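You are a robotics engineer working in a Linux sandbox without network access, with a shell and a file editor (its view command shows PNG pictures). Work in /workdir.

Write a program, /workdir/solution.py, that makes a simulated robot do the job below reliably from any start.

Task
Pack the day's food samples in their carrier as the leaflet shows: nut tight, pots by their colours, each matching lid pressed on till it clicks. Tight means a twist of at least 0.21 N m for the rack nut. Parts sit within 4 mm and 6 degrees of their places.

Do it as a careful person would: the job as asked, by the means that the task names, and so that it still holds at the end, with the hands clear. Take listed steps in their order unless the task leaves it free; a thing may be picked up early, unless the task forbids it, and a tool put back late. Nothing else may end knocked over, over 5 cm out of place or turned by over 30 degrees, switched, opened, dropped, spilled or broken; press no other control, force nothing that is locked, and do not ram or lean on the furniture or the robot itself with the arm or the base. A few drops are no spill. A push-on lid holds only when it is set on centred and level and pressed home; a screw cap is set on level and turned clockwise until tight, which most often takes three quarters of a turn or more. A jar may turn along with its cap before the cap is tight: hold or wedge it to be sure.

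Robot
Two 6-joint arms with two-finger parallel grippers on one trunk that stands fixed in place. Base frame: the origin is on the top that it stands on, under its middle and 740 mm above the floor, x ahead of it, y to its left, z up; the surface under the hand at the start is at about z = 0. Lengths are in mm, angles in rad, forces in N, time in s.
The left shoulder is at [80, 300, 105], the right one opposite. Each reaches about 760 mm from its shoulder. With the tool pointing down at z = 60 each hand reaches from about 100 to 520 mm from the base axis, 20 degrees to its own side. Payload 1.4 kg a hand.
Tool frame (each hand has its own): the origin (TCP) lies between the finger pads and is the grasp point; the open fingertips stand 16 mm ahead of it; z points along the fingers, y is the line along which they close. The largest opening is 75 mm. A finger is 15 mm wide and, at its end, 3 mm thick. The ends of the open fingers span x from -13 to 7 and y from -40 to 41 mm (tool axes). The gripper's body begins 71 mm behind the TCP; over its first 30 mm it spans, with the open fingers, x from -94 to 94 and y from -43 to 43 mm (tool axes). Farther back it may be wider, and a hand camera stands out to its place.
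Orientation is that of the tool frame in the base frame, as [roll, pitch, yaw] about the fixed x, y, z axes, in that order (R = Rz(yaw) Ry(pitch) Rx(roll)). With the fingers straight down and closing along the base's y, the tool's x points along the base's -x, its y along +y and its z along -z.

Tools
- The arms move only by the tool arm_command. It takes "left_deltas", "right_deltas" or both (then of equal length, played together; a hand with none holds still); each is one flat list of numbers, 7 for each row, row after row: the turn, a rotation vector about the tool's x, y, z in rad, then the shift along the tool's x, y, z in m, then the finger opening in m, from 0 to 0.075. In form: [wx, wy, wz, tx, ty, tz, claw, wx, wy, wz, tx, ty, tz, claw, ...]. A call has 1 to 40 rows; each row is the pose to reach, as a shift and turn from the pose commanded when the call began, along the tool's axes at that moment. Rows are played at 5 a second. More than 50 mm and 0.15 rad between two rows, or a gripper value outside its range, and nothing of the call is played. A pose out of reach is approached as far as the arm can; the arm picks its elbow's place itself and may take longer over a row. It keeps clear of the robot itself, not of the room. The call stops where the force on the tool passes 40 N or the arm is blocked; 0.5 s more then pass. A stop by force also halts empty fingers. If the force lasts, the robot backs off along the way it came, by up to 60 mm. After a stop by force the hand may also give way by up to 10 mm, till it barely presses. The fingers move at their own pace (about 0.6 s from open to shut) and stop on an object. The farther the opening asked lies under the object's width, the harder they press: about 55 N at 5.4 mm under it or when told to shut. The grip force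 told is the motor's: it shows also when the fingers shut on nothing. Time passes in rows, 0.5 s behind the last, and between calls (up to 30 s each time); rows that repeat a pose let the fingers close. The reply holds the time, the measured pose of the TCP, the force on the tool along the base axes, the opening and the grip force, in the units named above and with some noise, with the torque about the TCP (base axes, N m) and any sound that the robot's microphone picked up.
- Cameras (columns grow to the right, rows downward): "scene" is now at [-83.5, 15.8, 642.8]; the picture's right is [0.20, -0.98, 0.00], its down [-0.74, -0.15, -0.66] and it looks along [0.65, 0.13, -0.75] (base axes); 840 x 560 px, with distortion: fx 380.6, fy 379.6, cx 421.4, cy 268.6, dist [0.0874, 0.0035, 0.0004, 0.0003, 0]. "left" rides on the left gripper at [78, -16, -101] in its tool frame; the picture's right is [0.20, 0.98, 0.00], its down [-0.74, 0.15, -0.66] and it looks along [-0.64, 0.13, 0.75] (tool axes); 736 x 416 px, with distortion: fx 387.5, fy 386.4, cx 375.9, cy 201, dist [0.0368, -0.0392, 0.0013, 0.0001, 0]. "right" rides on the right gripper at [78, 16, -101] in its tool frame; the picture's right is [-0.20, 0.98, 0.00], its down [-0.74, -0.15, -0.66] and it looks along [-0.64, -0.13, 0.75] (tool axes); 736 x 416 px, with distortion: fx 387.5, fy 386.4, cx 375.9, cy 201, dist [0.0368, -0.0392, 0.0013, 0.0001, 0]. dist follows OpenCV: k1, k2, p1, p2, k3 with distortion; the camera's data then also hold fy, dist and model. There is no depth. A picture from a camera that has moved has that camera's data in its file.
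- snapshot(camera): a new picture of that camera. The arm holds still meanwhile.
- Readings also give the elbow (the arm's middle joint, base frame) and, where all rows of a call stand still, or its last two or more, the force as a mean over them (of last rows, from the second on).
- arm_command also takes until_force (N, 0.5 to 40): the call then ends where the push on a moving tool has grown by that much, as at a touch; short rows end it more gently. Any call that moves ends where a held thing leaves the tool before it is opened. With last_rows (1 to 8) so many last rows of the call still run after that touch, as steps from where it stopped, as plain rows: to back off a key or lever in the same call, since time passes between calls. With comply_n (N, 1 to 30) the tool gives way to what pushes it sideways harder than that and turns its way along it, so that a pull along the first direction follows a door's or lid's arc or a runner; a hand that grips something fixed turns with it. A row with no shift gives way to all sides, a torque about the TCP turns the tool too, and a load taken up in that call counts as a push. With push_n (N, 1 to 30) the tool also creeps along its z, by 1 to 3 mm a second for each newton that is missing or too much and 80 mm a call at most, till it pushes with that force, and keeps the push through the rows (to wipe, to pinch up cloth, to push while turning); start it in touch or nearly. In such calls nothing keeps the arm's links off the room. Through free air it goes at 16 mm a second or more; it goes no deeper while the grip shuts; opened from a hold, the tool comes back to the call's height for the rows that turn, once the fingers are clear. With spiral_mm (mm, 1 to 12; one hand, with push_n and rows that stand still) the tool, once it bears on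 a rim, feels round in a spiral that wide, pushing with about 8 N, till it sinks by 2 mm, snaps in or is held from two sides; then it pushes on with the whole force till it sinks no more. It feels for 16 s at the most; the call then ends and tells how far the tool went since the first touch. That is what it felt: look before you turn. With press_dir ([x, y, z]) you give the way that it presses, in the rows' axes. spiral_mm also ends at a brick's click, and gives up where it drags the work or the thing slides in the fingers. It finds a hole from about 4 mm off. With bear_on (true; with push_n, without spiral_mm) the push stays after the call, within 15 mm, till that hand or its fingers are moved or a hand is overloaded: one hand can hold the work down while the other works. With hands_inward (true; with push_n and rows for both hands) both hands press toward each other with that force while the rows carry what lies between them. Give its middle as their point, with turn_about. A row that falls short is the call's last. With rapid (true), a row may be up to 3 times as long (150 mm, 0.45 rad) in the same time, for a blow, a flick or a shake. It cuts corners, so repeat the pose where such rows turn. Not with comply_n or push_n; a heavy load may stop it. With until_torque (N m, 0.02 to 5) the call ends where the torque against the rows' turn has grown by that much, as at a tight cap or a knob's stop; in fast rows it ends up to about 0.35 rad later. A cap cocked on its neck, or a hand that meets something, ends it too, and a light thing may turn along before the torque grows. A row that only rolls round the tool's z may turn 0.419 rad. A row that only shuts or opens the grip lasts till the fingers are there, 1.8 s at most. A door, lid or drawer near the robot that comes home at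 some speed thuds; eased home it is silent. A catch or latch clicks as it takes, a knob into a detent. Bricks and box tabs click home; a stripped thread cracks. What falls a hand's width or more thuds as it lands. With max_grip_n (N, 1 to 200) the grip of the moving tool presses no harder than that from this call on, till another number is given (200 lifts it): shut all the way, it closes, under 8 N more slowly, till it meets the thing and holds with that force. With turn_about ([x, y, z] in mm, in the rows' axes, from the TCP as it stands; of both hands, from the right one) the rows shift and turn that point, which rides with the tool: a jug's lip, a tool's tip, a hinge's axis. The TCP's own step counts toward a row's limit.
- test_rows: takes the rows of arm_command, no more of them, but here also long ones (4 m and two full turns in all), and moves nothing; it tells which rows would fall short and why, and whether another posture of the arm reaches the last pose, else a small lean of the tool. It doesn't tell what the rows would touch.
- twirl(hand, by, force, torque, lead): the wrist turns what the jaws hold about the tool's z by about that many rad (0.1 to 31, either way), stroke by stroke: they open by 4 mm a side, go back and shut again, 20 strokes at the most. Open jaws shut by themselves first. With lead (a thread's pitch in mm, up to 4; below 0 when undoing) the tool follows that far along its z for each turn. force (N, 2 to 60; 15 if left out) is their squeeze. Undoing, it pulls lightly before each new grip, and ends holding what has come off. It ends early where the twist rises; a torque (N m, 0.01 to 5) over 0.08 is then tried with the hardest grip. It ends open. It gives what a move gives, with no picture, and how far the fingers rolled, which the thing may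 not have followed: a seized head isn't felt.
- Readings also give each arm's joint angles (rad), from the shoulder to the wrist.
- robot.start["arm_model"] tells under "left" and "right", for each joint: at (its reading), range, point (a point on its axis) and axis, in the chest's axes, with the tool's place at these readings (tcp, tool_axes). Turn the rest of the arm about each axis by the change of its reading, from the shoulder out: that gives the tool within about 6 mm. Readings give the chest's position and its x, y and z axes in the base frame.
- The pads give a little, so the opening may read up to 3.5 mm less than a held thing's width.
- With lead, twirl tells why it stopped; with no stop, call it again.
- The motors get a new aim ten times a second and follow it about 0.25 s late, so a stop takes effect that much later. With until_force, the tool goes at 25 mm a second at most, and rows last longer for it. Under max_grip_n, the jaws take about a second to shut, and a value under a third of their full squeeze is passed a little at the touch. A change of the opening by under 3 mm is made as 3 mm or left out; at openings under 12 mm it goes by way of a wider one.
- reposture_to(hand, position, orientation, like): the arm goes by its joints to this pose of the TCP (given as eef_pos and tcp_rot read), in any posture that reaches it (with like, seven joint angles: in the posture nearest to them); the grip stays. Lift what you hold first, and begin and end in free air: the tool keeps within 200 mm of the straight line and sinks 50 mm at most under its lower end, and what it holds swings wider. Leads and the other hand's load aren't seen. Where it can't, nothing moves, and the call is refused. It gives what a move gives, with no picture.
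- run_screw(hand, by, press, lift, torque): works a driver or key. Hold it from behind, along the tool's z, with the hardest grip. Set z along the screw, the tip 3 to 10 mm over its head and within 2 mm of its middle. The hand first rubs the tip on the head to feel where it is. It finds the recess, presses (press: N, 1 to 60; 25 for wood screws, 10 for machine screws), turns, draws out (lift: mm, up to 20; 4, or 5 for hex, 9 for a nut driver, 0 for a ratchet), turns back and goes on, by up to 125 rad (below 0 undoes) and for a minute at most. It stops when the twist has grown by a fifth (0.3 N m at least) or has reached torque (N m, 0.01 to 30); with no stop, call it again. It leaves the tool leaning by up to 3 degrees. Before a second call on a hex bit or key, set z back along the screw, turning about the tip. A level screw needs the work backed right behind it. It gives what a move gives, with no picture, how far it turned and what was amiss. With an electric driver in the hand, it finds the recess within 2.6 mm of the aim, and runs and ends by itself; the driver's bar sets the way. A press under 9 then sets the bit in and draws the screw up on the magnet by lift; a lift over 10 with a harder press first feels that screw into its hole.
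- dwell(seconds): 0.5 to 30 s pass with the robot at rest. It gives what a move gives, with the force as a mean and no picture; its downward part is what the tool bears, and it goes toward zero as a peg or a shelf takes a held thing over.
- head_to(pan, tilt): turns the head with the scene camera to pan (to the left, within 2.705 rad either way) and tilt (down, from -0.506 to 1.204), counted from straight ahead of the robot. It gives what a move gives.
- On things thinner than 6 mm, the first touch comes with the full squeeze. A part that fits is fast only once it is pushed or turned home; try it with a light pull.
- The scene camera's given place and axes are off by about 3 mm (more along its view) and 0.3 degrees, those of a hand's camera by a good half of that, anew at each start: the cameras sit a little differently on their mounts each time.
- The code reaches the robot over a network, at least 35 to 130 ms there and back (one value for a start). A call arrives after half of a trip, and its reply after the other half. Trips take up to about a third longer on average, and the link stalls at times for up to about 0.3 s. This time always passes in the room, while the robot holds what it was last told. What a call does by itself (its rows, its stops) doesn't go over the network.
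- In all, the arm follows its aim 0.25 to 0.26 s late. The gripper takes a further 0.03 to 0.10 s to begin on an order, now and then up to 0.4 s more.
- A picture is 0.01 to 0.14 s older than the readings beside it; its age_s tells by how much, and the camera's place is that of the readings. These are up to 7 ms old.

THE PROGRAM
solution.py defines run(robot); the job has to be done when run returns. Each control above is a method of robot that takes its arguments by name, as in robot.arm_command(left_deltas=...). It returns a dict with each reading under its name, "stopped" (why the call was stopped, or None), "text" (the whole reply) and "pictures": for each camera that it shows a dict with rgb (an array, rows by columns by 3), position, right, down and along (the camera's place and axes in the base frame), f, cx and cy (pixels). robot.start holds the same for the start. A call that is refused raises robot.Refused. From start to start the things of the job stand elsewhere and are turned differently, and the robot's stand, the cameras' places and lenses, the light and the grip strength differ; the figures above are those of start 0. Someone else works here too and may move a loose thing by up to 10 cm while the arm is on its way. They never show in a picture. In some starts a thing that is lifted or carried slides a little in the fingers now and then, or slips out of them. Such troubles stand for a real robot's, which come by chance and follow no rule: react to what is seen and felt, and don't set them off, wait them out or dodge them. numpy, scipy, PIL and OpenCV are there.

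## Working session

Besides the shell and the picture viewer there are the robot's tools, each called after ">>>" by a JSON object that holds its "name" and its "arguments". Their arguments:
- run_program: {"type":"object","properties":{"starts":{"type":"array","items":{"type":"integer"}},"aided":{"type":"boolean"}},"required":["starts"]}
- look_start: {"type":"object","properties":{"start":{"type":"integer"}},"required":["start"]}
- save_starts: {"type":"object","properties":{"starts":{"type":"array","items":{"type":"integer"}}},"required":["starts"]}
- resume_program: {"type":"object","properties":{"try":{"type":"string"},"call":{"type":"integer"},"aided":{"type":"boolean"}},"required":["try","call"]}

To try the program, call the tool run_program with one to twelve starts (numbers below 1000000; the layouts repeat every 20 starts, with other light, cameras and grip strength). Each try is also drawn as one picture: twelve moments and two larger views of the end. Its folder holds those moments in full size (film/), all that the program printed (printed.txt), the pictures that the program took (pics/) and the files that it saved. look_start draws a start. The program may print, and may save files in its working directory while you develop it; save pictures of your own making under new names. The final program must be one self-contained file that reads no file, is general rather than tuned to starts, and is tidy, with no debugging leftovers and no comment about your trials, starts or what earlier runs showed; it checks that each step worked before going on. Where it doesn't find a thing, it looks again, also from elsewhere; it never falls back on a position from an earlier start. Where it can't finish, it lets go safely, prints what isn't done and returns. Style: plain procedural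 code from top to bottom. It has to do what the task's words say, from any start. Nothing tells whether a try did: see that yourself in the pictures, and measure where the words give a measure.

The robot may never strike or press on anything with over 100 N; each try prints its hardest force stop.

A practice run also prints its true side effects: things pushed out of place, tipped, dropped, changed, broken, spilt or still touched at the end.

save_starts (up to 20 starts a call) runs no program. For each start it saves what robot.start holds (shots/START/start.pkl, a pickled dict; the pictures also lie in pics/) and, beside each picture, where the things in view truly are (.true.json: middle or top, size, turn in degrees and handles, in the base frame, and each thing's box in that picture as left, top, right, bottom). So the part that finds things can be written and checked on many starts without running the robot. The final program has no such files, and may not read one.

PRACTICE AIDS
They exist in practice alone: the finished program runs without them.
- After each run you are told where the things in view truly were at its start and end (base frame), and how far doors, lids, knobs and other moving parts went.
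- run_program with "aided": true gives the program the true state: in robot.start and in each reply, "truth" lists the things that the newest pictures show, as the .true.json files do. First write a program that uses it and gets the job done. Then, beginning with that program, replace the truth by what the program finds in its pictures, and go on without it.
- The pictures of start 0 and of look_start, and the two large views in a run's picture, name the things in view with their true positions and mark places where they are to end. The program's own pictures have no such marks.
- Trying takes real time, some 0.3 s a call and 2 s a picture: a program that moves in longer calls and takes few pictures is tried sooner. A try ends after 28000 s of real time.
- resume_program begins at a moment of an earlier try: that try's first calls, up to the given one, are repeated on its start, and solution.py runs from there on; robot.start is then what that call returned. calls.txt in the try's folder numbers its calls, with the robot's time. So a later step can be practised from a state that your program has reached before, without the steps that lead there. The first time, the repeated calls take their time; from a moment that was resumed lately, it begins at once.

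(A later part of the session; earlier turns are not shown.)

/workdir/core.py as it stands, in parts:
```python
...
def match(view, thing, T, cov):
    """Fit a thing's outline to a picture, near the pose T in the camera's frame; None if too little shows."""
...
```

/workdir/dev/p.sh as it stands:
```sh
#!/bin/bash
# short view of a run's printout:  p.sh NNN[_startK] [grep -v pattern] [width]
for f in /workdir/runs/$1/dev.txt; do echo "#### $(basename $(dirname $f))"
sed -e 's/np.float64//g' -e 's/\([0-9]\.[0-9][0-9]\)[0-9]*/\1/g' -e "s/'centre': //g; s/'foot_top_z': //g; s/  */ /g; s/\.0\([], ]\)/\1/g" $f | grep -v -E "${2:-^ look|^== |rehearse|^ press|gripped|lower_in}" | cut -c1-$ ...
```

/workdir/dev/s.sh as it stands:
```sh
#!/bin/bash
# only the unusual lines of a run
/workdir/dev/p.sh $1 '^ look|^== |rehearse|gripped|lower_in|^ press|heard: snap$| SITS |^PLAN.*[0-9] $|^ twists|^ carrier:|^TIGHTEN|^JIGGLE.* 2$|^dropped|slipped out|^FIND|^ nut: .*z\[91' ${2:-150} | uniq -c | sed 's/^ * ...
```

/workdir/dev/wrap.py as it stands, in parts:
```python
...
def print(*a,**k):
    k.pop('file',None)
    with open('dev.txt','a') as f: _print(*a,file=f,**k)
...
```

>>> {"name": "run_program", "arguments": {"starts": [52,53,54,55,56,57,58,59,67,68,62,64], "aided": true}}

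```text
start 52: the program ran to its end; ended at 1247 s after 476 calls; force stops 0; side effects: none; picture: runs/042_start52/film.png
truly, at the start (base frame, mm): sample carrier middle [327.0, 125.0, 53.0], turned -90.0 degrees; cold pack middle [244.0, 369.0, 15.0], turned -91.0 degrees; cold pack middle [316.0, 368.0, 15.0], turned -91.0 degrees; pot rack middle [426.0, 366.0, 33.0], turned -91.0 degrees; lentil sample pot middle [390.0, -200.0, 37.0], turned -90.0 degrees; omelette sample pot middle [260.0, -120.0, 37.0], turned -90.0 degrees; salad sample pot middle [390.0, -120.0, 37.0], turned -90.0 degrees; custard sample pot middle [260.0, -200.0, 37.0], turned -90.0 degrees; rack nut middle [260.0, -55.0, 11.0], turned -90.0 degrees; red pot lid middle [325.0, -80.0, 10.0], turned -90.0 degrees; blue pot lid middle [406.0, -49.0, 10.0], turned 150.0 degrees; green pot lid middle [481.0, -151.0, 10.0], turned -61.0 degrees; yellow pot lid middle [325.0, -165.0, 10.0], turned -90.0 degrees; cold pack tray middle [356.0, 367.0, 6.0], turned -91.0 degrees; red napkin middle [323.0, -395.0, 25.0], its own corners [[270.0, -303.0, 6.0], [270.0, -448.0, 7.0], [350.0, -487.0, 49.0], [384.0, -307.0, 6.0]], 35% lying open; cane basket middle [295.0, -378.0, 20.0], turned -90.0 degrees
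truly, at the end (base frame, mm): sample carrier middle [327.0, 125.0, 53.0], turned -90.0 degrees; cold pack middle [288.0, 123.0, 21.0], turned -90.0 degrees; cold pack middle [367.0, 125.0, 21.0], turned 90.0 degrees; pot rack middle [328.0, 125.0, 71.0], turned -90.0 degrees; lentil sample pot middle [368.0, 172.0, 65.0], turned -57.0 degrees; omelette sample pot middle [367.0, 78.0, 65.0], turned -73.0 degrees; salad sample pot middle [289.0, 171.0, 65.0], turned -59.0 degrees; custard sample pot middle [288.0, 79.0, 65.0], turned -59.0 degrees; rack nut middle [327.0, 125.0, 98.0], turned 160.0 degrees; red pot lid middle [368.0, 172.0, 97.0], turned -99.0 degrees; blue pot lid middle [367.0, 78.0, 97.0], turned -127.0 degrees; green pot lid middle [289.0, 171.0, 97.0], turned -58.0 degrees; yellow pot lid middle [288.0, 79.0, 97.0], turned -48.0 degrees; red napkin middle [323.0, -395.0, 25.0], its own corners [[270.0, -303.0, 6.0], [270.0, -448.0, 7.0], [350.0, -487.0, 49.0], [384.0, -307.0, 6.0]], 35% lying open; cane basket middle [295.0, -378.0, 20.0], turned -90.0 degrees; cold pack tray middle [356.0, 367.0, 6.0], turned -91.0 degrees

start 53: the program ran to its end; ended at 1115 s after 440 calls; force stops 0; side effects: none; picture: runs/042_start53/film.png
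truly, at the start (base frame, mm): sample carrier middle [263.0, -19.0, 53.0], turned 98.0 degrees; cold pack middle [153.0, 220.0, 15.0], turned -90.0 degrees; cold pack middle [225.0, 220.0, 15.0], turned -90.0 degrees; pot rack middle [335.0, 220.0, 33.0], turned -90.0 degrees; lentil sample pot middle [290.0, -350.0, 37.0], turned -90.0 degrees; omelette sample pot middle [160.0, -270.0, 37.0], turned -90.0 degrees; salad sample pot middle [290.0, -270.0, 37.0], turned -90.0 degrees; rack nut middle [160.0, -205.0, 11.0], turned -90.0 degrees; red pot lid middle [225.0, -230.0, 10.0], turned -90.0 degrees; blue pot lid middle [370.0, -198.0, 10.0], turned 1.0 degrees; green pot lid middle [360.0, -350.0, 10.0], turned -90.0 degrees; yellow pot lid middle [225.0, -315.0, 10.0], turned -90.0 degrees; sample pot tray middle [265.0, -280.0, 5.0], turned -90.0 degrees; teal t-shirt middle [357.0, 459.0, 48.0], its own corners (two of the hem, then the upper outer ends) [[366.0, 365.0, 8.0], [339.0, 469.0, 6.0], [486.0, 378.0, 16.0], [298.0, 390.0, 5.0]], the middle of its top edge [390.0, 569.0, 9.0], 12% lying open; cold pack tray middle [265.0, 220.0, 6.0], turned -90.0 degrees; laundry basket middle [380.0, 467.0, 43.0], turned -90.0 degrees
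truly, at the end (base frame, mm): sample carrier middle [263.0, -19.0, 53.0], turned 98.0 degrees; cold pack middle [224.0, -26.0, 21.0], turned -82.0 degrees; cold pack middle [302.0, -13.0, 21.0], turned -82.0 degrees; pot rack middle [264.0, -20.0, 71.0], turned -82.0 degrees; lentil sample pot middle [230.0, -71.0, 65.0], turned -22.0 degrees; omelette sample pot middle [217.0, 20.0, 65.0], turned 71.0 degrees; salad sample pot middle [308.0, -59.0, 65.0], turned -84.0 degrees; custard sample pot middle [297.0, 32.0, 65.0], turned 36.0 degrees; rack nut middle [263.0, -19.0, 98.0], turned -173.0 degrees; red pot lid middle [230.0, -71.0, 97.0], turned -25.0 degrees; blue pot lid middle [217.0, 20.0, 97.0], turned -38.0 degrees; green pot lid middle [308.0, -59.0, 97.0], turned 151.0 degrees; yellow pot lid middle [297.0, 32.0, 97.0], turned -2.0 degrees; red napkin middle [223.0, -545.0, 25.0], its own corners [[170.0, -453.0, 6.0], [170.0, -598.0, 7.0], [250.0, -637.0, 49.0], [284.0, -457.0, 6.0]], 35% lying open; cane basket middle [195.0, -528.0, 20.0], turned -90.0 degrees; teal t-shirt middle [357.0, 459.0, 48.0], its own corners (two of the hem, then the upper outer ends) [[366.0, 365.0, 8.0], [339.0, 469.0, 6.0], [486.0, 378.0, 16.0], [298.0, 390.0, 5.0]], the middle of its top edge [390.0, 569.0, 9.0], 12% lying open

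start 54: the program ran to its end; ended at 1168 s after 465 calls; force stops 0; side effects: none; picture: runs/042_start54/film.png
truly, at the start (base frame, mm): sample carrier middle [303.0, 17.0, 53.0], turned -97.0 degrees; cold pack middle [203.0, 270.0, 15.0], turned -90.0 degrees; cold pack middle [275.0, 270.0, 15.0], turned -90.0 degrees; pot rack middle [385.0, 270.0, 33.0], turned -90.0 degrees; lentil sample pot middle [334.0, -306.0, 37.0], turned -94.0 degrees; omelette sample pot middle [211.0, -216.0, 37.0], turned -94.0 degrees; salad sample pot middle [341.0, -226.0, 37.0], turned -94.0 degrees; custard sample pot middle [205.0, -295.0, 37.0], turned -94.0 degrees; rack nut middle [216.0, -151.0, 11.0], turned -94.0 degrees; red pot lid middle [279.0, -181.0, 10.0], turned -94.0 degrees; blue pot lid middle [436.0, -169.0, 10.0], turned -34.0 degrees; green pot lid middle [415.0, -267.0, 10.0], turned 177.0 degrees; yellow pot lid middle [272.0, -266.0, 10.0], turned -94.0 degrees; cold pack tray middle [315.0, 270.0, 6.0], turned -90.0 degrees; sample pot tray middle [315.0, -234.0, 5.0], turned -94.0 degrees; teal t-shirt middle [407.0, 509.0, 48.0], its own corners (two of the hem, then the upper outer ends) [[416.0, 415.0, 8.0], [389.0, 519.0, 6.0], [536.0, 428.0, 16.0], [348.0, 440.0, 5.0]], the middle of its top edge [440.0, 619.0, 9.0], 12% lying open
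truly, at the end (base frame, mm): sample carrier middle [303.0, 17.0, 53.0], turned -97.0 degrees; cold pack middle [264.0, 20.0, 21.0], turned -97.0 degrees; cold pack middle [342.0, 12.0, 21.0], turned -97.0 degrees; pot rack middle [302.0, 17.0, 71.0], turned -97.0 degrees; lentil sample pot middle [346.0, 57.0, 65.0], turned -35.0 degrees; omelette sample pot middle [336.0, -35.0, 65.0], turned 137.0 degrees; salad sample pot middle [268.0, 67.0, 65.0], turned -28.0 degrees; custard sample pot middle [257.0, -24.0, 65.0], turned -27.0 degrees; rack nut middle [303.0, 17.0, 98.0], turned -129.0 degrees; red pot lid middle [346.0, 57.0, 97.0], turned -41.0 degrees; blue pot lid middle [336.0, -35.0, 97.0], turned 46.0 degrees; green pot lid middle [268.0, 67.0, 97.0], turned -135.0 degrees; yellow pot lid middle [257.0, -24.0, 97.0], turned -178.0 degrees; red napkin middle [273.0, -495.0, 25.0], its own corners [[220.0, -403.0, 6.0], [220.0, -548.0, 7.0], [300.0, -587.0, 49.0], [334.0, -407.0, 6.0]], 35% lying open; cane basket middle [245.0, -478.0, 20.0], turned -90.0 degrees; teal t-shirt middle [407.0, 509.0, 48.0], its own corners (two of the hem, then the upper outer ends) [[416.0, 415.0, 8.0], [389.0, 519.0, 6.0], [536.0, 428.0, 16.0], [348.0, 440.0, 5.0]], the middle of its top edge [440.0, 619.0, 9.0], 12% lying open

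start 55: the program ran to its end; ended at 1146 s after 442 calls; force stops 0; side effects: none; picture: runs/042_start55/film.png
truly, at the start (base frame, mm): sample carrier middle [381.0, 19.0, 53.0], turned -178.0 degrees; cold pack middle [231.0, 268.0, 15.0], turned -88.0 degrees; cold pack middle [303.0, 270.0, 15.0], turned -88.0 degrees; pot rack middle [413.0, 275.0, 33.0], turned -88.0 degrees; lentil sample pot middle [382.0, -288.0, 37.0], turned -85.0 degrees; omelette sample pot middle [245.0, -219.0, 37.0], turned -85.0 degrees; salad sample pot middle [375.0, -208.0, 37.0], turned -85.0 degrees; custard sample pot middle [252.0, -299.0, 37.0], turned -85.0 degrees; rack nut middle [240.0, -154.0, 11.0], turned -85.0 degrees; red pot lid middle [307.0, -174.0, 10.0], turned -85.0 degrees; blue pot lid middle [440.0, -152.0, 10.0], turned -85.0 degrees; green pot lid middle [452.0, -281.0, 10.0], turned -85.0 degrees; yellow pot lid middle [314.0, -258.0, 10.0], turned -85.0 degrees; cold pack tray middle [343.0, 272.0, 6.0], turned -88.0 degrees; sample pot tray middle [351.0, -220.0, 5.0], turned -85.0 degrees; teal t-shirt middle [457.0, 509.0, 48.0], its own corners (two of the hem, then the upper outer ends) [[466.0, 415.0, 8.0], [439.0, 519.0, 6.0], [586.0, 428.0, 16.0], [398.0, 440.0, 5.0]], the middle of its top edge [490.0, 619.0, 9.0], 12% lying open
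truly, at the end (base frame, mm): sample carrier middle [381.0, 19.0, 53.0], turned -178.0 degrees; cold pack middle [383.0, -21.0, 21.0], turned 2.0 degrees; cold pack middle [380.0, 59.0, 21.0], turned 1.0 degrees; pot rack middle [381.0, 19.0, 71.0], turned -179.0 degrees; lentil sample pot middle [427.0, -20.0, 65.0], turned -86.0 degrees; omelette sample pot middle [336.0, -22.0, 65.0], turned -57.0 degrees; salad sample pot middle [426.0, 60.0, 65.0], turned -60.0 degrees; custard sample pot middle [334.0, 57.0, 65.0], turned 10.0 degrees; rack nut middle [381.0, 19.0, 98.0], turned -136.0 degrees; red pot lid middle [427.0, -20.0, 97.0], turned -55.0 degrees; blue pot lid middle [336.0, -22.0, 97.0], turned -46.0 degrees; green pot lid middle [426.0, 60.0, 97.0], turned 3.0 degrees; yellow pot lid middle [334.0, 57.0, 97.0], turned -35.0 degrees; red napkin middle [323.0, -495.0, 25.0], its own corners [[270.0, -403.0, 6.0], [270.0, -548.0, 7.0], [350.0, -587.0, 49.0], [384.0, -407.0, 6.0]], 35% lying open; cane basket middle [295.0, -478.0, 20.0], turned -90.0 degrees; teal t-shirt middle [457.0, 509.0, 48.0], its own corners (two of the hem, then the upper outer ends) [[466.0, 415.0, 8.0], [439.0, 519.0, 6.0], [586.0, 428.0, 16.0], [398.0, 440.0, 5.0]], the middle of its top edge [490.0, 619.0, 9.0], 12% lying open

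start 56: the program ran to its end; ended at 1152 s after 445 calls; force stops 0; side effects: none; picture: runs/042_start56/film.png
truly, at the start (base frame, mm): sample carrier middle [233.0, 27.0, 53.0], turned -95.0 degrees; cold pack middle [203.0, 270.0, 15.0], turned -90.0 degrees; cold pack middle [275.0, 270.0, 15.0], turned -90.0 degrees; pot rack middle [385.0, 270.0, 33.0], turned -90.0 degrees; lentil sample pot middle [340.0, -300.0, 37.0], turned -90.0 degrees; omelette sample pot middle [210.0, -220.0, 37.0], turned -90.0 degrees; salad sample pot middle [340.0, -220.0, 37.0], turned -90.0 degrees; custard sample pot middle [210.0, -300.0, 37.0], turned -90.0 degrees; rack nut middle [210.0, -155.0, 11.0], turned -90.0 degrees; red pot lid middle [275.0, -180.0, 10.0], turned -90.0 degrees; blue pot lid middle [432.0, -174.0, 10.0], turned -54.0 degrees; green pot lid middle [410.0, -300.0, 10.0], turned -90.0 degrees; yellow pot lid middle [275.0, -265.0, 10.0], turned -90.0 degrees; cold pack tray middle [315.0, 270.0, 6.0], turned -90.0 degrees; sample pot tray middle [315.0, -230.0, 5.0], turned -90.0 degrees; teal t-shirt middle [407.0, 509.0, 48.0], its own corners (two of the hem, then the upper outer ends) [[416.0, 415.0, 8.0], [389.0, 519.0, 6.0], [536.0, 428.0, 16.0], [348.0, 440.0, 5.0]], the middle of its top edge [440.0, 619.0, 9.0], 12% lying open
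truly, at the end (base frame, mm): sample carrier middle [233.0, 27.0, 53.0], turned -96.0 degrees; cold pack middle [194.0, 30.0, 21.0], turned -96.0 degrees; cold pack middle [273.0, 24.0, 21.0], turned -96.0 degrees; pot rack middle [233.0, 26.0, 71.0], turned -96.0 degrees; lentil sample pot middle [278.0, 67.0, 65.0], turned -28.0 degrees; omelette sample pot middle [267.0, -23.0, 65.0], turned -145.0 degrees; salad sample pot middle [197.0, 75.0, 65.0], turned -23.0 degrees; custard sample pot middle [189.0, -15.0, 65.0], turned -18.0 degrees; rack nut middle [233.0, 27.0, 98.0], turned -114.0 degrees; red pot lid middle [278.0, 67.0, 97.0], turned -62.0 degrees; blue pot lid middle [267.0, -23.0, 97.0], turned 3.0 degrees; green pot lid middle [197.0, 75.0, 97.0], turned 42.0 degrees; yellow pot lid middle [189.0, -15.0, 97.0], turned -26.0 degrees; red napkin middle [273.0, -495.0, 25.0], its own corners [[220.0, -403.0, 6.0], [220.0, -548.0, 7.0], [300.0, -587.0, 49.0], [334.0, -407.0, 6.0]], 35% lying open; cane basket middle [245.0, -478.0, 20.0], turned -90.0 degrees; teal t-shirt middle [407.0, 509.0, 48.0], its own corners (two of the hem, then the upper outer ends) [[416.0, 415.0, 8.0], [389.0, 519.0, 6.0], [536.0, 428.0, 16.0], [348.0, 440.0, 5.0]], the middle of its top edge [440.0, 619.0, 9.0], 12% lying open

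start 57: the program ran to its end; ended at 1110 s after 445 calls; force stops 0; side effects: none; picture: runs/042_start57/film.png
truly, at the start (base frame, mm): sample carrier middle [263.0, 18.0, 53.0], turned -91.0 degrees; cold pack middle [184.0, 268.0, 15.0], turned -94.0 degrees; cold pack middle [256.0, 263.0, 15.0], turned -94.0 degrees; pot rack middle [366.0, 255.0, 33.0], turned -94.0 degrees; lentil sample pot middle [334.0, -299.0, 37.0], turned -89.0 degrees; omelette sample pot middle [202.0, -222.0, 37.0], turned -89.0 degrees; salad sample pot middle [332.0, -219.0, 37.0], turned -89.0 degrees; custard sample pot middle [204.0, -302.0, 37.0], turned -89.0 degrees; rack nut middle [201.0, -157.0, 11.0], turned -89.0 degrees; red pot lid middle [266.0, -180.0, 10.0], turned -89.0 degrees; blue pot lid middle [401.0, -167.0, 10.0], turned -89.0 degrees; green pot lid middle [423.0, -243.0, 10.0], turned -73.0 degrees; yellow pot lid middle [268.0, -265.0, 10.0], turned -89.0 degrees; cold pack tray middle [296.0, 260.0, 6.0], turned -94.0 degrees; sample pot tray middle [307.0, -229.0, 5.0], turned -89.0 degrees; teal t-shirt middle [407.0, 509.0, 48.0], its own corners (two of the hem, then the upper outer ends) [[416.0, 415.0, 8.0], [389.0, 519.0, 6.0], [536.0, 428.0, 16.0], [348.0, 440.0, 5.0]], the middle of its top edge [440.0, 619.0, 9.0], 12% lying open
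truly, at the end (base frame, mm): sample carrier middle [263.0, 19.0, 53.0], turned -91.0 degrees; cold pack middle [223.0, 17.0, 21.0], turned -91.0 degrees; cold pack middle [303.0, 19.0, 21.0], turned -92.0 degrees; pot rack middle [263.0, 18.0, 71.0], turned -91.0 degrees; lentil sample pot middle [304.0, 62.0, 65.0], turned -43.0 degrees; omelette sample pot middle [302.0, -28.0, 65.0], turned -109.0 degrees; salad sample pot middle [224.0, 65.0, 65.0], turned -14.0 degrees; custard sample pot middle [223.0, -28.0, 65.0], turned -1.0 degrees; rack nut middle [263.0, 19.0, 98.0], turned -127.0 degrees; red pot lid middle [304.0, 62.0, 97.0], turned -63.0 degrees; blue pot lid middle [302.0, -28.0, 97.0], turned -109.0 degrees; green pot lid middle [224.0, 65.0, 97.0], turned 19.0 degrees; yellow pot lid middle [223.0, -28.0, 97.0], turned -25.0 degrees; red napkin middle [273.0, -495.0, 25.0], its own corners [[220.0, -403.0, 6.0], [220.0, -548.0, 7.0], [300.0, -587.0, 49.0], [334.0, -407.0, 6.0]], 35% lying open; cane basket middle [245.0, -478.0, 20.0], turned -90.0 degrees; teal t-shirt middle [407.0, 509.0, 48.0], its own corners (two of the hem, then the upper outer ends) [[416.0, 415.0, 8.0], [389.0, 519.0, 6.0], [536.0, 428.0, 16.0], [348.0, 440.0, 5.0]], the middle of its top edge [440.0, 619.0, 9.0], 12% lying open

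start 58: the program ran to its end; ended at 1096 s after 446 calls; force stops 0; side effects: none; picture: runs/042_start58/film.png
truly, at the start (base frame, mm): sample carrier middle [269.0, 25.0, 53.0], turned -83.0 degrees; cold pack middle [203.0, 270.0, 15.0], turned -90.0 degrees; cold pack middle [275.0, 270.0, 15.0], turned -90.0 degrees; pot rack middle [385.0, 270.0, 33.0], turned -90.0 degrees; lentil sample pot middle [340.0, -300.0, 37.0], turned -90.0 degrees; omelette sample pot middle [210.0, -220.0, 37.0], turned -90.0 degrees; salad sample pot middle [340.0, -220.0, 37.0], turned -90.0 degrees; custard sample pot middle [210.0, -300.0, 37.0], turned -90.0 degrees; rack nut middle [198.0, -143.0, 11.0], turned -162.0 degrees; red pot lid middle [275.0, -180.0, 10.0], turned -90.0 degrees; blue pot lid middle [410.0, -170.0, 10.0], turned -90.0 degrees; green pot lid middle [424.0, -293.0, 10.0], turned 135.0 degrees; yellow pot lid middle [275.0, -265.0, 10.0], turned -90.0 degrees; cold pack tray middle [315.0, 270.0, 6.0], turned -90.0 degrees; sample pot tray middle [315.0, -230.0, 5.0], turned -90.0 degrees; teal t-shirt middle [407.0, 509.0, 48.0], its own corners (two of the hem, then the upper outer ends) [[416.0, 415.0, 8.0], [389.0, 519.0, 6.0], [536.0, 428.0, 16.0], [348.0, 440.0, 5.0]], the middle of its top edge [440.0, 619.0, 9.0], 12% lying open
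truly, at the end (base frame, mm): sample carrier middle [270.0, 25.0, 53.0], turned -83.0 degrees; cold pack middle [230.0, 20.0, 21.0], turned -82.0 degrees; cold pack middle [310.0, 29.0, 21.0], turned -82.0 degrees; pot rack middle [269.0, 24.0, 71.0], turned -83.0 degrees; lentil sample pot middle [303.0, 74.0, 65.0], turned -38.0 degrees; omelette sample pot middle [314.0, -16.0, 65.0], turned -107.0 degrees; salad sample pot middle [224.0, 64.0, 65.0], turned -24.0 degrees; custard sample pot middle [237.0, -27.0, 65.0], turned -21.0 degrees; rack nut middle [270.0, 25.0, 98.0], turned 32.0 degrees; red pot lid middle [303.0, 74.0, 97.0], turned -63.0 degrees; blue pot lid middle [314.0, -16.0, 97.0], turned -41.0 degrees; green pot lid middle [224.0, 64.0, 97.0], turned 176.0 degrees; yellow pot lid middle [237.0, -27.0, 97.0], turned -42.0 degrees; red napkin middle [273.0, -495.0, 25.0], its own corners [[220.0, -403.0, 6.0], [220.0, -548.0, 7.0], [300.0, -587.0, 49.0], [334.0, -407.0, 6.0]], 35% lying open; cane basket middle [245.0, -478.0, 20.0], turned -90.0 degrees; teal t-shirt middle [407.0, 509.0, 48.0], its own corners (two of the hem, then the upper outer ends) [[416.0, 415.0, 8.0], [389.0, 519.0, 6.0], [536.0, 428.0, 16.0], [348.0, 440.0, 5.0]], the middle of its top edge [440.0, 619.0, 9.0], 12% lying open

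start 59: the program ran to its end; ended at 1274 s after 485 calls; force stops 0; side effects: none; picture: runs/042_start59/film.png
truly, at the start (base frame, mm): sample carrier middle [255.0, -27.0, 53.0], turned -160.0 degrees; cold pack middle [153.0, 244.0, 15.0], turned -90.0 degrees; cold pack middle [225.0, 220.0, 15.0], turned -90.0 degrees; pot rack middle [335.0, 220.0, 33.0], turned -90.0 degrees; lentil sample pot middle [290.0, -350.0, 37.0], turned -90.0 degrees; omelette sample pot middle [160.0, -270.0, 37.0], turned -90.0 degrees; salad sample pot middle [290.0, -270.0, 37.0], turned -90.0 degrees; custard sample pot middle [160.0, -350.0, 37.0], turned -90.0 degrees; rack nut middle [160.0, -205.0, 11.0], turned -90.0 degrees; red pot lid middle [225.0, -230.0, 10.0], turned -90.0 degrees; blue pot lid middle [360.0, -220.0, 10.0], turned -90.0 degrees; green pot lid middle [360.0, -350.0, 10.0], turned -90.0 degrees; yellow pot lid middle [225.0, -315.0, 10.0], turned -90.0 degrees; sample pot tray middle [265.0, -280.0, 5.0], turned -90.0 degrees; teal t-shirt middle [357.0, 459.0, 48.0], its own corners (two of the hem, then the upper outer ends) [[366.0, 365.0, 8.0], [339.0, 469.0, 6.0], [486.0, 378.0, 16.0], [298.0, 390.0, 5.0]], the middle of its top edge [390.0, 569.0, 9.0], 12% lying open; cold pack tray middle [265.0, 220.0, 6.0], turned -90.0 degrees
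truly, at the end (base frame, mm): sample carrier middle [255.0, -27.0, 53.0], turned -160.0 degrees; cold pack middle [241.0, 9.0, 21.0], turned 20.0 degrees; cold pack middle [267.0, -65.0, 21.0], turned -160.0 degrees; pot rack middle [254.0, -27.0, 71.0], turned -160.0 degrees; lentil sample pot middle [311.0, -50.0, 65.0], turned -46.0 degrees; omelette sample pot middle [225.0, -81.0, 65.0], turned -17.0 degrees; salad sample pot middle [285.0, 25.0, 65.0], turned -14.0 degrees; custard sample pot middle [197.0, -5.0, 65.0], turned 86.0 degrees; rack nut middle [255.0, -27.0, 98.0], turned -167.0 degrees; red pot lid middle [311.0, -50.0, 97.0], turned -47.0 degrees; blue pot lid middle [225.0, -81.0, 97.0], turned -109.0 degrees; green pot lid middle [285.0, 25.0, 97.0], turned 65.0 degrees; yellow pot lid middle [197.0, -5.0, 97.0], turned -10.0 degrees; red napkin middle [223.0, -545.0, 25.0], its own corners [[170.0, -453.0, 6.0], [170.0, -598.0, 7.0], [250.0, -637.0, 49.0], [284.0, -457.0, 6.0]], 35% lying open; cane basket middle [195.0, -528.0, 20.0], turned -90.0 degrees; teal t-shirt middle [357.0, 459.0, 48.0], its own corners (two of the hem, then the upper outer ends) [[366.0, 365.0, 8.0], [339.0, 469.0, 6.0], [486.0, 378.0, 16.0], [298.0, 390.0, 5.0]], the middle of its top edge [390.0, 569.0, 9.0], 12% lying open

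start 67: the program ran to its end; ended at 1113 s after 434 calls; force stops 0; side effects: none; picture: runs/042_start67/film.png
truly, at the start (base frame, mm): sample carrier middle [338.0, -22.0, 53.0], turned -10.0 degrees; cold pack middle [229.0, 218.0, 15.0], turned -89.0 degrees; cold pack middle [301.0, 219.0, 15.0], turned -89.0 degrees; pot rack middle [411.0, 220.0, 33.0], turned -89.0 degrees; lentil sample pot middle [374.0, -348.0, 37.0], turned -90.0 degrees; omelette sample pot middle [244.0, -269.0, 37.0], turned -90.0 degrees; salad sample pot middle [374.0, -268.0, 37.0], turned -90.0 degrees; custard sample pot middle [244.0, -349.0, 37.0], turned -90.0 degrees; rack nut middle [252.0, -186.0, 11.0], turned -117.0 degrees; red pot lid middle [309.0, -228.0, 10.0], turned -90.0 degrees; blue pot lid middle [413.0, -199.0, 10.0], turned 173.0 degrees; green pot lid middle [459.0, -339.0, 10.0], turned 127.0 degrees; yellow pot lid middle [309.0, -313.0, 10.0], turned -90.0 degrees; sample pot tray middle [349.0, -278.0, 5.0], turned -90.0 degrees; cold pack tray middle [341.0, 219.0, 6.0], turned -89.0 degrees; teal t-shirt middle [457.0, 459.0, 48.0], its own corners (two of the hem, then the upper outer ends) [[466.0, 365.0, 8.0], [439.0, 469.0, 6.0], [586.0, 378.0, 16.0], [398.0, 390.0, 5.0]], the middle of its top edge [490.0, 569.0, 9.0], 12% lying open
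truly, at the end (base frame, mm): sample carrier middle [337.0, -22.0, 53.0], turned -10.0 degrees; cold pack middle [331.0, -61.0, 21.0], turned 170.0 degrees; cold pack middle [343.0, 16.0, 21.0], turned -10.0 degrees; pot rack middle [337.0, -23.0, 71.0], turned 170.0 degrees; lentil sample pot middle [298.0, 24.0, 65.0], turned 25.0 degrees; omelette sample pot middle [388.0, 8.0, 65.0], turned -42.0 degrees; salad sample pot middle [285.0, -55.0, 65.0], turned -63.0 degrees; custard sample pot middle [376.0, -70.0, 65.0], turned -80.0 degrees; rack nut middle [337.0, -22.0, 98.0], turned -17.0 degrees; red pot lid middle [298.0, 24.0, 97.0], turned -55.0 degrees; blue pot lid middle [388.0, 8.0, 97.0], turned 109.0 degrees; green pot lid middle [285.0, -55.0, 97.0], turned 159.0 degrees; yellow pot lid middle [376.0, -70.0, 97.0], turned -69.0 degrees; cane basket middle [295.0, -528.0, 20.0], turned -90.0 degrees; red napkin middle [323.0, -545.0, 25.0], its own corners [[270.0, -453.0, 6.0], [270.0, -598.0, 7.0], [350.0, -637.0, 49.0], [384.0, -457.0, 6.0]], 35% lying open; teal t-shirt middle [457.0, 459.0, 48.0], its own corners (two of the hem, then the upper outer ends) [[466.0, 365.0, 8.0], [439.0, 469.0, 6.0], [586.0, 378.0, 16.0], [398.0, 390.0, 5.0]], the middle of its top edge [490.0, 569.0, 9.0], 12% lying open

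start 68: the program ran to its end; ended at 1247 s after 500 calls; force stops 0; side effects: none; picture: runs/042_start68/film.png
truly, at the start (base frame, mm): sample carrier middle [268.0, 24.0, 53.0], turned -102.0 degrees; cold pack middle [203.0, 270.0, 15.0], turned -90.0 degrees; cold pack middle [275.0, 270.0, 15.0], turned -90.0 degrees; pot rack middle [385.0, 270.0, 33.0], turned -90.0 degrees; lentil sample pot middle [340.0, -300.0, 37.0], turned -90.0 degrees; omelette sample pot middle [210.0, -220.0, 37.0], turned -90.0 degrees; salad sample pot middle [340.0, -220.0, 37.0], turned -90.0 degrees; custard sample pot middle [210.0, -300.0, 37.0], turned -90.0 degrees; rack nut middle [210.0, -155.0, 11.0], turned -90.0 degrees; red pot lid middle [275.0, -180.0, 10.0], turned -90.0 degrees; blue pot lid middle [430.0, -184.0, 10.0], turned -179.0 degrees; green pot lid middle [410.0, -300.0, 10.0], turned -90.0 degrees; yellow pot lid middle [275.0, -265.0, 10.0], turned -90.0 degrees; cold pack tray middle [315.0, 270.0, 6.0], turned -90.0 degrees; sample pot tray middle [315.0, -230.0, 5.0], turned -90.0 degrees; teal t-shirt middle [407.0, 509.0, 48.0], its own corners (two of the hem, then the upper outer ends) [[416.0, 415.0, 8.0], [389.0, 519.0, 6.0], [536.0, 428.0, 16.0], [348.0, 440.0, 5.0]], the middle of its top edge [440.0, 619.0, 9.0], 12% lying open
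truly, at the end (base frame, mm): sample carrier middle [268.0, 24.0, 53.0], turned -102.0 degrees; cold pack middle [229.0, 33.0, 21.0], turned -102.0 degrees; cold pack middle [306.0, 17.0, 21.0], turned -102.0 degrees; pot rack middle [268.0, 24.0, 71.0], turned -102.0 degrees; lentil sample pot middle [316.0, 59.0, 65.0], turned -33.0 degrees; omelette sample pot middle [297.0, -30.0, 65.0], turned -128.0 degrees; salad sample pot middle [238.0, 76.0, 65.0], turned -28.0 degrees; custard sample pot middle [219.0, -13.0, 65.0], turned -27.0 degrees; rack nut middle [268.0, 24.0, 98.0], turned -126.0 degrees; red pot lid middle [316.0, 59.0, 97.0], turned -76.0 degrees; blue pot lid middle [297.0, -30.0, 97.0], turned -118.0 degrees; green pot lid middle [238.0, 76.0, 97.0], turned 58.0 degrees; yellow pot lid middle [219.0, -13.0, 97.0], turned -101.0 degrees; red napkin middle [273.0, -495.0, 25.0], its own corners [[220.0, -403.0, 6.0], [220.0, -548.0, 7.0], [300.0, -587.0, 49.0], [334.0, -407.0, 6.0]], 35% lying open; cane basket middle [245.0, -478.0, 20.0], turned -90.0 degrees; teal t-shirt middle [407.0, 509.0, 48.0], its own corners (two of the hem, then the upper outer ends) [[416.0, 415.0, 8.0], [389.0, 519.0, 6.0], [536.0, 428.0, 16.0], [348.0, 440.0, 5.0]], the middle of its top edge [440.0, 619.0, 9.0], 12% lying open

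start 62: the program ran to its end; ended at 1220 s after 473 calls; force stops 0; side effects: none; picture: runs/042_start62/film.png
truly, at the start (base frame, mm): sample carrier middle [363.0, 102.0, 53.0], turned -3.0 degrees; cold pack middle [246.0, 349.0, 15.0], turned -83.0 degrees; cold pack middle [318.0, 357.0, 15.0], turned -83.0 degrees; pot rack middle [427.0, 370.0, 33.0], turned -83.0 degrees; lentil sample pot middle [375.0, -205.0, 37.0], turned -91.0 degrees; omelette sample pot middle [246.0, -122.0, 37.0], turned -91.0 degrees; salad sample pot middle [376.0, -125.0, 37.0], turned -91.0 degrees; custard sample pot middle [245.0, -201.0, 37.0], turned -91.0 degrees; rack nut middle [248.0, -57.0, 11.0], turned -91.0 degrees; red pot lid middle [312.0, -83.0, 10.0], turned -91.0 degrees; blue pot lid middle [470.0, -59.0, 10.0], turned -128.0 degrees; green pot lid middle [444.0, -206.0, 10.0], turned -91.0 degrees; yellow pot lid middle [310.0, -168.0, 10.0], turned -91.0 degrees; cold pack tray middle [358.0, 362.0, 6.0], turned -83.0 degrees; red napkin middle [323.0, -395.0, 25.0], its own corners [[270.0, -303.0, 6.0], [270.0, -448.0, 7.0], [350.0, -487.0, 49.0], [384.0, -307.0, 6.0]], 35% lying open; cane basket middle [295.0, -378.0, 20.0], turned -90.0 degrees
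truly, at the end (base frame, mm): sample carrier middle [363.0, 102.0, 53.0], turned -3.0 degrees; cold pack middle [364.0, 142.0, 21.0], turned -4.0 degrees; pot rack middle [363.0, 101.0, 71.0], turned 176.0 degrees; lentil sample pot middle [318.0, 145.0, 65.0], turned -18.0 degrees; omelette sample pot middle [410.0, 139.0, 65.0], turned -25.0 degrees; salad sample pot middle [314.0, 63.0, 65.0], turned -73.0 degrees; custard sample pot middle [407.0, 60.0, 65.0], turned 109.0 degrees; rack nut middle [363.0, 102.0, 98.0], turned -56.0 degrees; red pot lid middle [318.0, 145.0, 97.0], turned -137.0 degrees; blue pot lid middle [410.0, 139.0, 97.0], turned -46.0 degrees; green pot lid middle [314.0, 63.0, 97.0], turned 13.0 degrees; yellow pot lid middle [407.0, 60.0, 97.0], turned -111.0 degrees; red napkin middle [323.0, -395.0, 25.0], its own corners [[270.0, -303.0, 6.0], [270.0, -448.0, 7.0], [350.0, -487.0, 49.0], [384.0, -307.0, 6.0]], 35% lying open; cane basket middle [295.0, -378.0, 20.0], turned -90.0 degrees; cold pack tray middle [358.0, 362.0, 6.0], turned -83.0 degrees; teal t-shirt middle [457.0, 609.0, 48.0], its own corners (two of the hem, then the upper outer ends) [[466.0, 515.0, 8.0], [439.0, 619.0, 6.0], [586.0, 528.0, 16.0], [398.0, 540.0, 5.0]], the middle of its top edge [490.0, 719.0, 9.0], 12% lying open

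start 64: the program ran to its end; ended at 1091 s after 431 calls; force stops 0; side effects: none; picture: runs/042_start64/film.png
truly, at the start (base frame, mm): sample carrier middle [324.0, 18.0, 53.0], turned 82.0 degrees; cold pack middle [253.0, 260.0, 15.0], turned -89.0 degrees; cold pack middle [325.0, 261.0, 15.0], turned -89.0 degrees; pot rack middle [435.0, 263.0, 33.0], turned -89.0 degrees; lentil sample pot middle [386.0, -304.0, 37.0], turned -87.0 degrees; omelette sample pot middle [252.0, -231.0, 37.0], turned -87.0 degrees; salad sample pot middle [382.0, -224.0, 37.0], turned -87.0 degrees; custard sample pot middle [256.0, -311.0, 37.0], turned -87.0 degrees; rack nut middle [230.0, -149.0, 11.0], turned -115.0 degrees; red pot lid middle [315.0, -188.0, 10.0], turned -87.0 degrees; blue pot lid middle [449.0, -171.0, 10.0], turned -87.0 degrees; green pot lid middle [462.0, -250.0, 10.0], turned -24.0 degrees; yellow pot lid middle [319.0, -273.0, 10.0], turned -87.0 degrees; cold pack tray middle [365.0, 262.0, 6.0], turned -89.0 degrees; sample pot tray middle [357.0, -236.0, 5.0], turned -87.0 degrees; teal t-shirt middle [457.0, 509.0, 48.0], its own corners (two of the hem, then the upper outer ends) [[466.0, 415.0, 8.0], [439.0, 519.0, 6.0], [586.0, 428.0, 16.0], [398.0, 440.0, 5.0]], the middle of its top edge [490.0, 619.0, 9.0], 12% lying open
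truly, at the end (base frame, mm): sample carrier middle [324.0, 18.0, 53.0], turned 82.0 degrees; cold pack middle [283.0, 22.0, 21.0], turned -98.0 degrees; cold pack middle [364.0, 12.0, 21.0], turned -98.0 degrees; pot rack middle [323.0, 17.0, 71.0], turned -98.0 degrees; lentil sample pot middle [279.0, -22.0, 65.0], turned -33.0 degrees; omelette sample pot middle [290.0, 69.0, 65.0], turned -29.0 degrees; salad sample pot middle [357.0, -33.0, 65.0], turned -115.0 degrees; custard sample pot middle [368.0, 57.0, 65.0], turned -26.0 degrees; rack nut middle [324.0, 18.0, 98.0], turned -177.0 degrees; red pot lid middle [279.0, -22.0, 97.0], turned -63.0 degrees; blue pot lid middle [290.0, 69.0, 97.0], turned -46.0 degrees; green pot lid middle [357.0, -33.0, 97.0], turned 2.0 degrees; yellow pot lid middle [368.0, 57.0, 97.0], turned 14.0 degrees; red napkin middle [323.0, -495.0, 25.0], its own corners [[270.0, -403.0, 6.0], [270.0, -548.0, 7.0], [350.0, -587.0, 49.0], [384.0, -407.0, 6.0]], 35% lying open; cane basket middle [295.0, -478.0, 20.0], turned -90.0 degrees; teal t-shirt middle [457.0, 509.0, 48.0], its own corners (two of the hem, then the upper outer ends) [[466.0, 415.0, 8.0], [439.0, 519.0, 6.0], [586.0, 428.0, 16.0], [398.0, 440.0, 5.0]], the middle of its top edge [490.0, 619.0, 9.0], 12% lying open
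```

```bash
cd /workdir && cp -r src /tmp/src_ctx11b; dev/s.sh '042*' 140 14 | grep -v "^END\|packed" | cut -c1-150; grep -L "is packed" runs/042*/dev.txt; grep -h "twists" runs/042*/dev.txt | awk '{print $(NF-5),$(NF-4),$(NF-3),$(NF-2),$(NF-1),$NF}' | head -12; cat runs/042_start59/printed.txt | tail -5
```

```text
#### 042_start52
PLAN green lid right open 64 lean 25 shift -5 z19 pick r449 h -13 put r345 h 0 cost 5.9 tip 0 top 48 RELAY
 placed [ 0.1 -0.3 0. ] tilt 0.3 NOT SEATED green lid: true [324, -81] z[4, 16] yaw -28 tilt 0
#### 042_start53
PLAN cold pack 2 left open 68 lean -10 shift 32 z26 pick r142 h -39 put r196 h -56 cost 7.1 tip 0 top 75 RELAY
#### 042_start54
JIGGLE rack 4
STUCK rack
 rack: true [303, 16] z[64, 105] yaw -107 tilt 0 est [305.3 16.1 64.5] yaw 83.0
NOTICED ['yellow lid']
the yellow lid has moved
#### 042_start55
JIGGLE cold pack 2 4
#### 042_start56
#### 042_start57
JIGGLE cold pack 1 4
JIGGLE rack 4
#### 042_start58
JIGGLE nut 4
#### 042_start59
PLAN cold pack 2 left open 68 lean -20 shift 39 z26 pick r135 h -47 put r206 h -56 cost 8.1 tip 0 top 75 RELAY
 [264 arm_command t=744] stopped in row 5 (right hand): the held thing left the tool; the commanded pose is now the measured one | stopped i
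stopped in row 5 (right hand): the held thing left the tool; the commanded pose is now the measured one
 green pot: true [296, -269] z[4, 70] yaw -93 tilt 0 est [ 299.2 -266.7 4.3] yaw 145.4
 [326 arm_command t=905] stopped in row 7 (right hand): the held thing left the tool; the commanded pose is now the measured one | stopped i
stopped in row 7 (right hand): the held thing left the tool; the commanded pose is now the measured one
 yellow pot: true [167, -355] z[4, 70] yaw -86 tilt 0 est [ 172. -353.8 4. ] yaw 125.5
NOTICED ['yellow lid']
the yellow lid has moved
#### 042_start62
NOTICED ['yellow pot']
JIGGLE cold pack 2 4
NOTICED ['yellow pot']
PLAN blue lid right open 57.1 lean 40 shift -7 z18 pick r467 h -3 put r325 h 5 cost 13.2 tip 0 top 46 RELAY
 placed [-3.4 -3.9 0.6] tilt 0.3 NOT SEATED blue lid: true [317, -80] z[4, 16] yaw -110 tilt 0
#### 042_start64
JIGGLE red lid 4
#### 042_start67
SURVEY carrier True [347.42 -23.8 0.05] {[338, -22, 53], 'yaw': -10, 'tilt': 0, [0, 105]}
SURVEY rack True [421.33 218.41 11.87] {[411, 220, 33], 'yaw': -89, 'tilt': 0, [12, 53]}
SURVEY cold pack 1 True [311.29 217.48 4.19] {[301, 219, 15], 'yaw': -89, 'tilt': 0, [4, 26]}
SURVEY cold pack 2 True [239.02 216.97 4.2 ] {[229, 218, 15], 'yaw': -89, 'tilt': 0, [4, 26]}
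SURVEY red lid True [ 318.77 -230.29 3.71] {[309, -228, 10], 'yaw': -90, 'tilt': 0, [4, 16]}
SURVEY blue lid True [ 423.16 -201.13 3.47] {[413, -199, 10], 'yaw': 173, 'tilt': 0, [4, 16]}
SURVEY green lid True [ 468.91 -341.24 3.99] {[459, -339, 10], 'yaw': 127, 'tilt': 0, [4, 16]}
SURVEY yellow lid True [ 318.9 -315.35 3.77] {[309, -313, 10], 'yaw': -90, 'tilt': 0, [4, 16]}
SURVEY red pot True [ 383.49 -349.71 4.33] {[374, -348, 37], 'yaw': -90, 'tilt': 0, [4, 70]}
SURVEY blue pot True [ 253.68 -270.27 4.06] {[244, -269, 37], 'yaw': -90, 'tilt': 0, [4, 70]}
SURVEY green pot True [ 383.8 -270.31 4.15] {[374, -268, 37], 'yaw': -90, 'tilt': 0, [4, 70]}
SURVEY yellow pot True [ 253.73 -350.32 4.27] {[244, -349, 37], 'yaw': -90, 'tilt': 0, [4, 70]}
SURVEY nut True [ 261.8 -187.71 3.42] {[252, -186, 11], 'yaw': -117, 'tilt': 0, [4, 18]}
#### 042_start68
JIGGLE yellow lid 4
STUCK yellow lid
 yellow lid: true [219, -13] z[91, 110] yaw -31 tilt 6 est [222.8 -18.9 95. ] yaw -161.1
the yellow lid has swung in the fingers
 placed [ 19.8 257.7 -87.3] tilt 0.5 NOT SEATED yellow lid: true [274, -265] z[4, 16] yaw -90 tilt 0
JIGGLE yellow lid 4
STUCK yellow lid
 yellow lid: true [219, -12] z[97, 110] yaw -100 tilt 1 est [223.4 -16.6 97.1] yaw 130.8
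0.22, 0.25, 0.59] z 90.9 True
0.31, 0.46, 0.53] z 90.8 True
0.32, 0.12, 0.58] z 91.1 True
0.11, 0.35, 0.74] z 91.1 True
0.25, 0.39, 0.63] z 91.2 True
0.14, 0.32, 0.7] z 90.8 True
0.11, 0.36, 0.7] z 90.6 True
0.37, 0.22, 0.53] z 91.1 True
0.07, 0.23, 0.57] z 90.6 True
0.13, 0.24, 0.63] z 90.9 True
0.12, 0.23, 0.58] z 91.1 True
0.1, 0.39, 0.55] z 91.0 True
```

```bash
cd /workdir && dev/p.sh 042_start68 '^== |^ press' 400 | awk '/^PLAN yellow lid/{f=1} f' | python3 -c "
import sys,re
for l in sys.stdin:
    m=re.match(r'\s*(look \d+ \w+):',l)
    print((m.group(1)+' '+' | '.join(re.findall(r'!*(?:y(?:pot|lid)|rack) [^|\n]*',l))) if m else l.strip().split(' trim')[0][:130])" | head -60; dev/p.sh 042_start54 '^== |^ press' 400 | awk '/^PLAN rack/{f=1} /^PLAN nut/{f=0} f' | python3 -c "
import sys,re
for l in sys.stdin:
    m=re.match(r'\s*(look \d+ \w+):',l)
    print((m.group(1)+' '+' | '.join(re.findall(r'!*(?:carrier|rack) [^|\n]*',l))) if m else l.strip().split(' trim')[0][:130])" | tail -n +8 | head -30
```

```text
PLAN yellow lid right open 64 lean 0 shift -0 z18 pick r219 h -6 put r325 h 2 cost 1.6 tip 0 top 130
look 428 right ylid 0.97/1 0.5,0 
look 430 right ylid 0.98/1 0.3,0.0
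rehearse at 18: track [-1. 0.3 -1.4] miss [-0.8 0.2 -1.6] rot [ 0.1 0.3 -0.1]
look 432 right ylid 0.98/1 0.2,0.0
rehearse at 0: track [ 0.1 -0.9 0.4] miss [ 0.3 -0.9 0.4] rot [ 0. -0.1 -0. ]
gripped 49.9
look 435 right rack 0.96/0.2 1,0.2  | ylid 0.78/0.8 1.6,1.1  | ypot 0.84/0.4 0.1,0.1 
look 437 right rack 0.89/0.2 0.4,0.1  | ylid 0.82/0.8 0.3,0.1  | ypot 0.78/0.4 0,0 
rehearse at 19: track [-1.7 0.6 1.2] miss [-2. 0.5 1.3] rot [ 0.1 -0.1 0.2]
look 439 right rack 0.85/0.2 0.9,0.1  | ylid 0.86/0.8 0.1,0  | ypot 0.87/0.4 0.1,0 
rehearse at 12: track [ 1.7 0.5 -0.7] miss [ 1.7 1.4 -0.6] rot [ 0.2 0. -0.1]
look 441 right rack 0.90/0.2 0.4,0  | ylid 0.90/0.8 0.1,0.2  | ypot 0.83/0.4 0.1,0 
rehearse at 12: track [-0.8 0.8 1.8] miss [-0.5 0.6 1.7] rot [-0.3 -0.1 0.1]
lower_in left 2.9 off [-0. 0.3 2.9]
JIGGLE yellow lid 2
lower_in left 2.9 off [ 0.5 -0.2 2.9]
JIGGLE yellow lid 4
lower_in left 2.9 off [ 0. -0.4 2.9]
STUCK yellow lid
yellow lid: true [219, -13] z[91, 110] yaw -31 tilt 6 est [222.8 -18.9 95. ] yaw -161.1
look 448 right rack 0.94/0.2 1.3,0.2  | ylid 0.98/0.8 0.6,7.6  | ypot 0.81/0.4 0.4,0 
look 450 right rack 0.85/0.2 0.2,0  | ylid 0.94/0.8 0.4,0.2  | ypot 0.85/0.4 0.3,0.1 
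the yellow lid has swung in the fingers
look 453 right ylid 0.98/0.8 0.3,0.1 
look 455 right ylid 0.96/0.8 0.1,0.1 
rehearse at 19: track [0.5 0.5 2.2] miss [0.2 0.5 1.8] rot [ 0.2 -0.1 0.3]
look 457 right ylid 0.94/0.8 0.1,0.1 
rehearse at 12: track [ 0.6 -0.1 -0.3] miss [ 0.4 -0.2 -0.6] rot [-0.3 0.1 -0.1]
lower_in left 0.4 off [-2.3 0.3 0.4]
look 462 right ylid 0.98/1 1.1,0.3 
placed [ 19.8 257.7 -87.3] tilt 0.5 NOT SEATED yellow lid: true [274, -265] z[4, 16] yaw -90 tilt 0
look 463 scene rack 0.89/0.6 0,0  | ylid 0.98/0.8 0,0  | ypot 0.87/1 0,0 
PLAN yellow lid right open 64 lean 0 shift -0 z18 pick r217 h -4 put r325 h -67 cost 1.7 tip 0 top 130
look 465 right ylid 0.95/1 0.3,0.1 
look 467 right ylid 0.98/1 0.3,0.1
rehearse at 18: track [-1.9 0.3 -0.8] miss [-1.7 0.2 -0.7] rot [-0. -0.3 -0. ]
look 469 right ylid 0.97/1 0.2,0.1
rehearse at 0: track [ 1. -1.4 1.4] miss [ 0.8 -1.4 1.3] rot [-0. 0.5 0. ]
gripped 49.9
look 472 right rack 0.87/0.3 0.1,0  | ylid 0.88/0.8 1,0.1  | ypot 0.81/0.4 0.3,0.1 
look 474 right rack 0.92/0.3 0.6,0.1  | ylid 0.92/0.8 0.1,0  | ypot 0.86/0.4 0.2,0 
rehearse at 19: track [0.5 2.9 1.7] miss [0.8 2.9 1.9] rot [ 0.7 -0.3 0.1]
look 476 right rack 0.91/0.3 0.4,0  | ylid 0.90/0.8 0.1,0  | ypot 1.00/0.3 0.2,0 
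rehearse at 12: track [ 0.5 -0.5 -1.6] miss [ 0.7 -0.4 -1.8] rot [-0.2 0.1 0.1]
lower_in left 4.8 off [-0.7 2.6 4.8]
JIGGLE yellow lid 2
lower_in left 5 off [-0.5 -1.5 5. ]
JIGGLE yellow lid 4
lower_in left 4.7 off [0.8 2.3 4.7]
STUCK yellow lid
yellow lid: true [219, -12] z[97, 110] yaw -100 tilt 1 est [223.4 -16.6 97.1] yaw 130.8
look 483 right rack 0.90/0.3 1.4,0.2  | ylid 0.92/0.8 0.1,0.1  | ypot 0.78/0.4 0.6,0.3 
look 485 right rack 0.89/0.3 0.7,0.1  | ylid 0.90/0.8 0.1,0.1  | ypot 0.80/0.4 0.1,0 
rehearse at 19: track [-1.2 -0. -0.6] miss [-1. -0.6 -0.4] rot [-0. 0.2 -0.1]
look 487 right rack 0.92/0.3 0.6,0.1  | ylid 0.92/0.8 0.1,0.1  | ypot 0.84/0.4 0,0 
rehearse at 12: track [-0.4 -0. 0.6] miss [-0.6 -0.7 0.7] rot [-0. -0.1 -0.1]
lower_in left -0 off [-0.2 -0.2 -0. ]
[492 arm_command t=1229] None | heard: snap
look 497 right rack 0.94/0.4 0.6,0.1  | ylid 0.80/1 2.6,0.6 
look 104 scene carrier 0.98/0.4 0,0  | rack 0.90/0.7 22.4,1.6 
look 105 left rack 0.86/0.7 3.3,0.2 
look 107 left rack 0.87/0.7 0.1,0 
rehearse at 67: track [-0.6 0.7 -5.6] miss [-0.8 1.1 -6. ] rot [0.3 0.6 0.3]
look 109 left rack 0.89/0.7 0,0 
rehearse at 60: track [-0.8 0.6 -2.5] miss [-0.9 -0.1 -2. ] rot [ 0.6 0.5 -0.1]
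lower_in left 55.6 off [-1.7 1.2 55.6]
JIGGLE rack 2
lower_in left 41.3 off [-1.3 -0.1 41.3]
JIGGLE rack 2
lower_in left 14.4 off [-0.1 -0.6 14.4]
JIGGLE rack 2
lower_in left 14.5 off [-0.3 -0.9 14.5]
JIGGLE rack 4
lower_in left 14.4 off [ 0.4 -1.1 14.4]
STUCK rack
rack: true [303, 16] z[64, 105] yaw -107 tilt 0 est [305.3 16.1 64.5] yaw 83.0
look 123 scene carrier 0.97/0.4 0,0  | rack 0.91/0.7 0,0 
look 124 left rack 0.90/0.7 1.1,9.3 
look 126 left rack 0.82/0.7 0.1,0.2 
rehearse at 67: track [-0.2 0.7 1.7] miss [-0.2 0.7 2. ] rot [-0.1 -0.4 0.1]
look 128 left rack 0.84/0.7 0,0 
rehearse at 60: track [-0.1 -0.6 1.5] miss [-0.1 -0.1 1.6] rot [-0.2 0.3 -0.1]
lower_in left 0.7 off [-0.1 0.6 0.7]
look 136 left rack 0.94/0.5 1.2,0.5 
placed [ 0. -0.8 0. ] tilt 0.3 SITS rack: true [302, 17] z[50, 91] yaw -97 tilt 0
look 137 scene carrier 0.89/0.4 0,0  | rack 0.92/0.7 0,0 
```

```bash
cd /workdir && cat dev/x16.py; grep -n "def resumed" -A8 dev/common.py | cut -c1-200; grep "== checkpoint" runs/042_start56/dev.txt | sed -n '8,16p'; grep -n "^def run" -A12 dev/common.py | cut -c1-200
```

```text
def run(robot): resumed(robot,'/workdir/runs/034_start100/state_298.pkl')
54:def resumed(robot,path,then=None):
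55-    global set_up,survey
56-    set_up=lambda r:resume_from(r,path);survey=then or (lambda:None)
57-    robot=_Proxy(robot)
58-    try: _run(robot)
59-    except Exception: _err()
60-    finish(robot)
61-_slant_in=slant_in
62-def slant_in(arm,seat,planned):
== checkpoint 105 jiggle t=289 cpu 47
== checkpoint 115 plan t=306 cpu 49
== checkpoint 125 gripped t=345 cpu 52
== checkpoint 132 jiggle t=362 cpu 54
== checkpoint 137 tighten t=370 cpu 54
== checkpoint 242 plan t=674 cpu 63
== checkpoint 251 gripped t=710 cpu 65
== checkpoint 273 plan t=756 cpu 69
== checkpoint 280 gripped t=777 cpu 71
49:def run(robot):
50-    robot=_Proxy(robot)
51-    try: _run(robot)
52-    except Exception: _err()
53-    finish(robot)
54-def resumed(robot,path,then=None):
55-    global set_up,survey
56-    set_up=lambda r:resume_from(r,path);survey=then or (lambda:None)
57-    robot=_Proxy(robot)
58-    try: _run(robot)
59-    except Exception: _err()
60-    finish(robot)
61-_slant_in=slant_in
```

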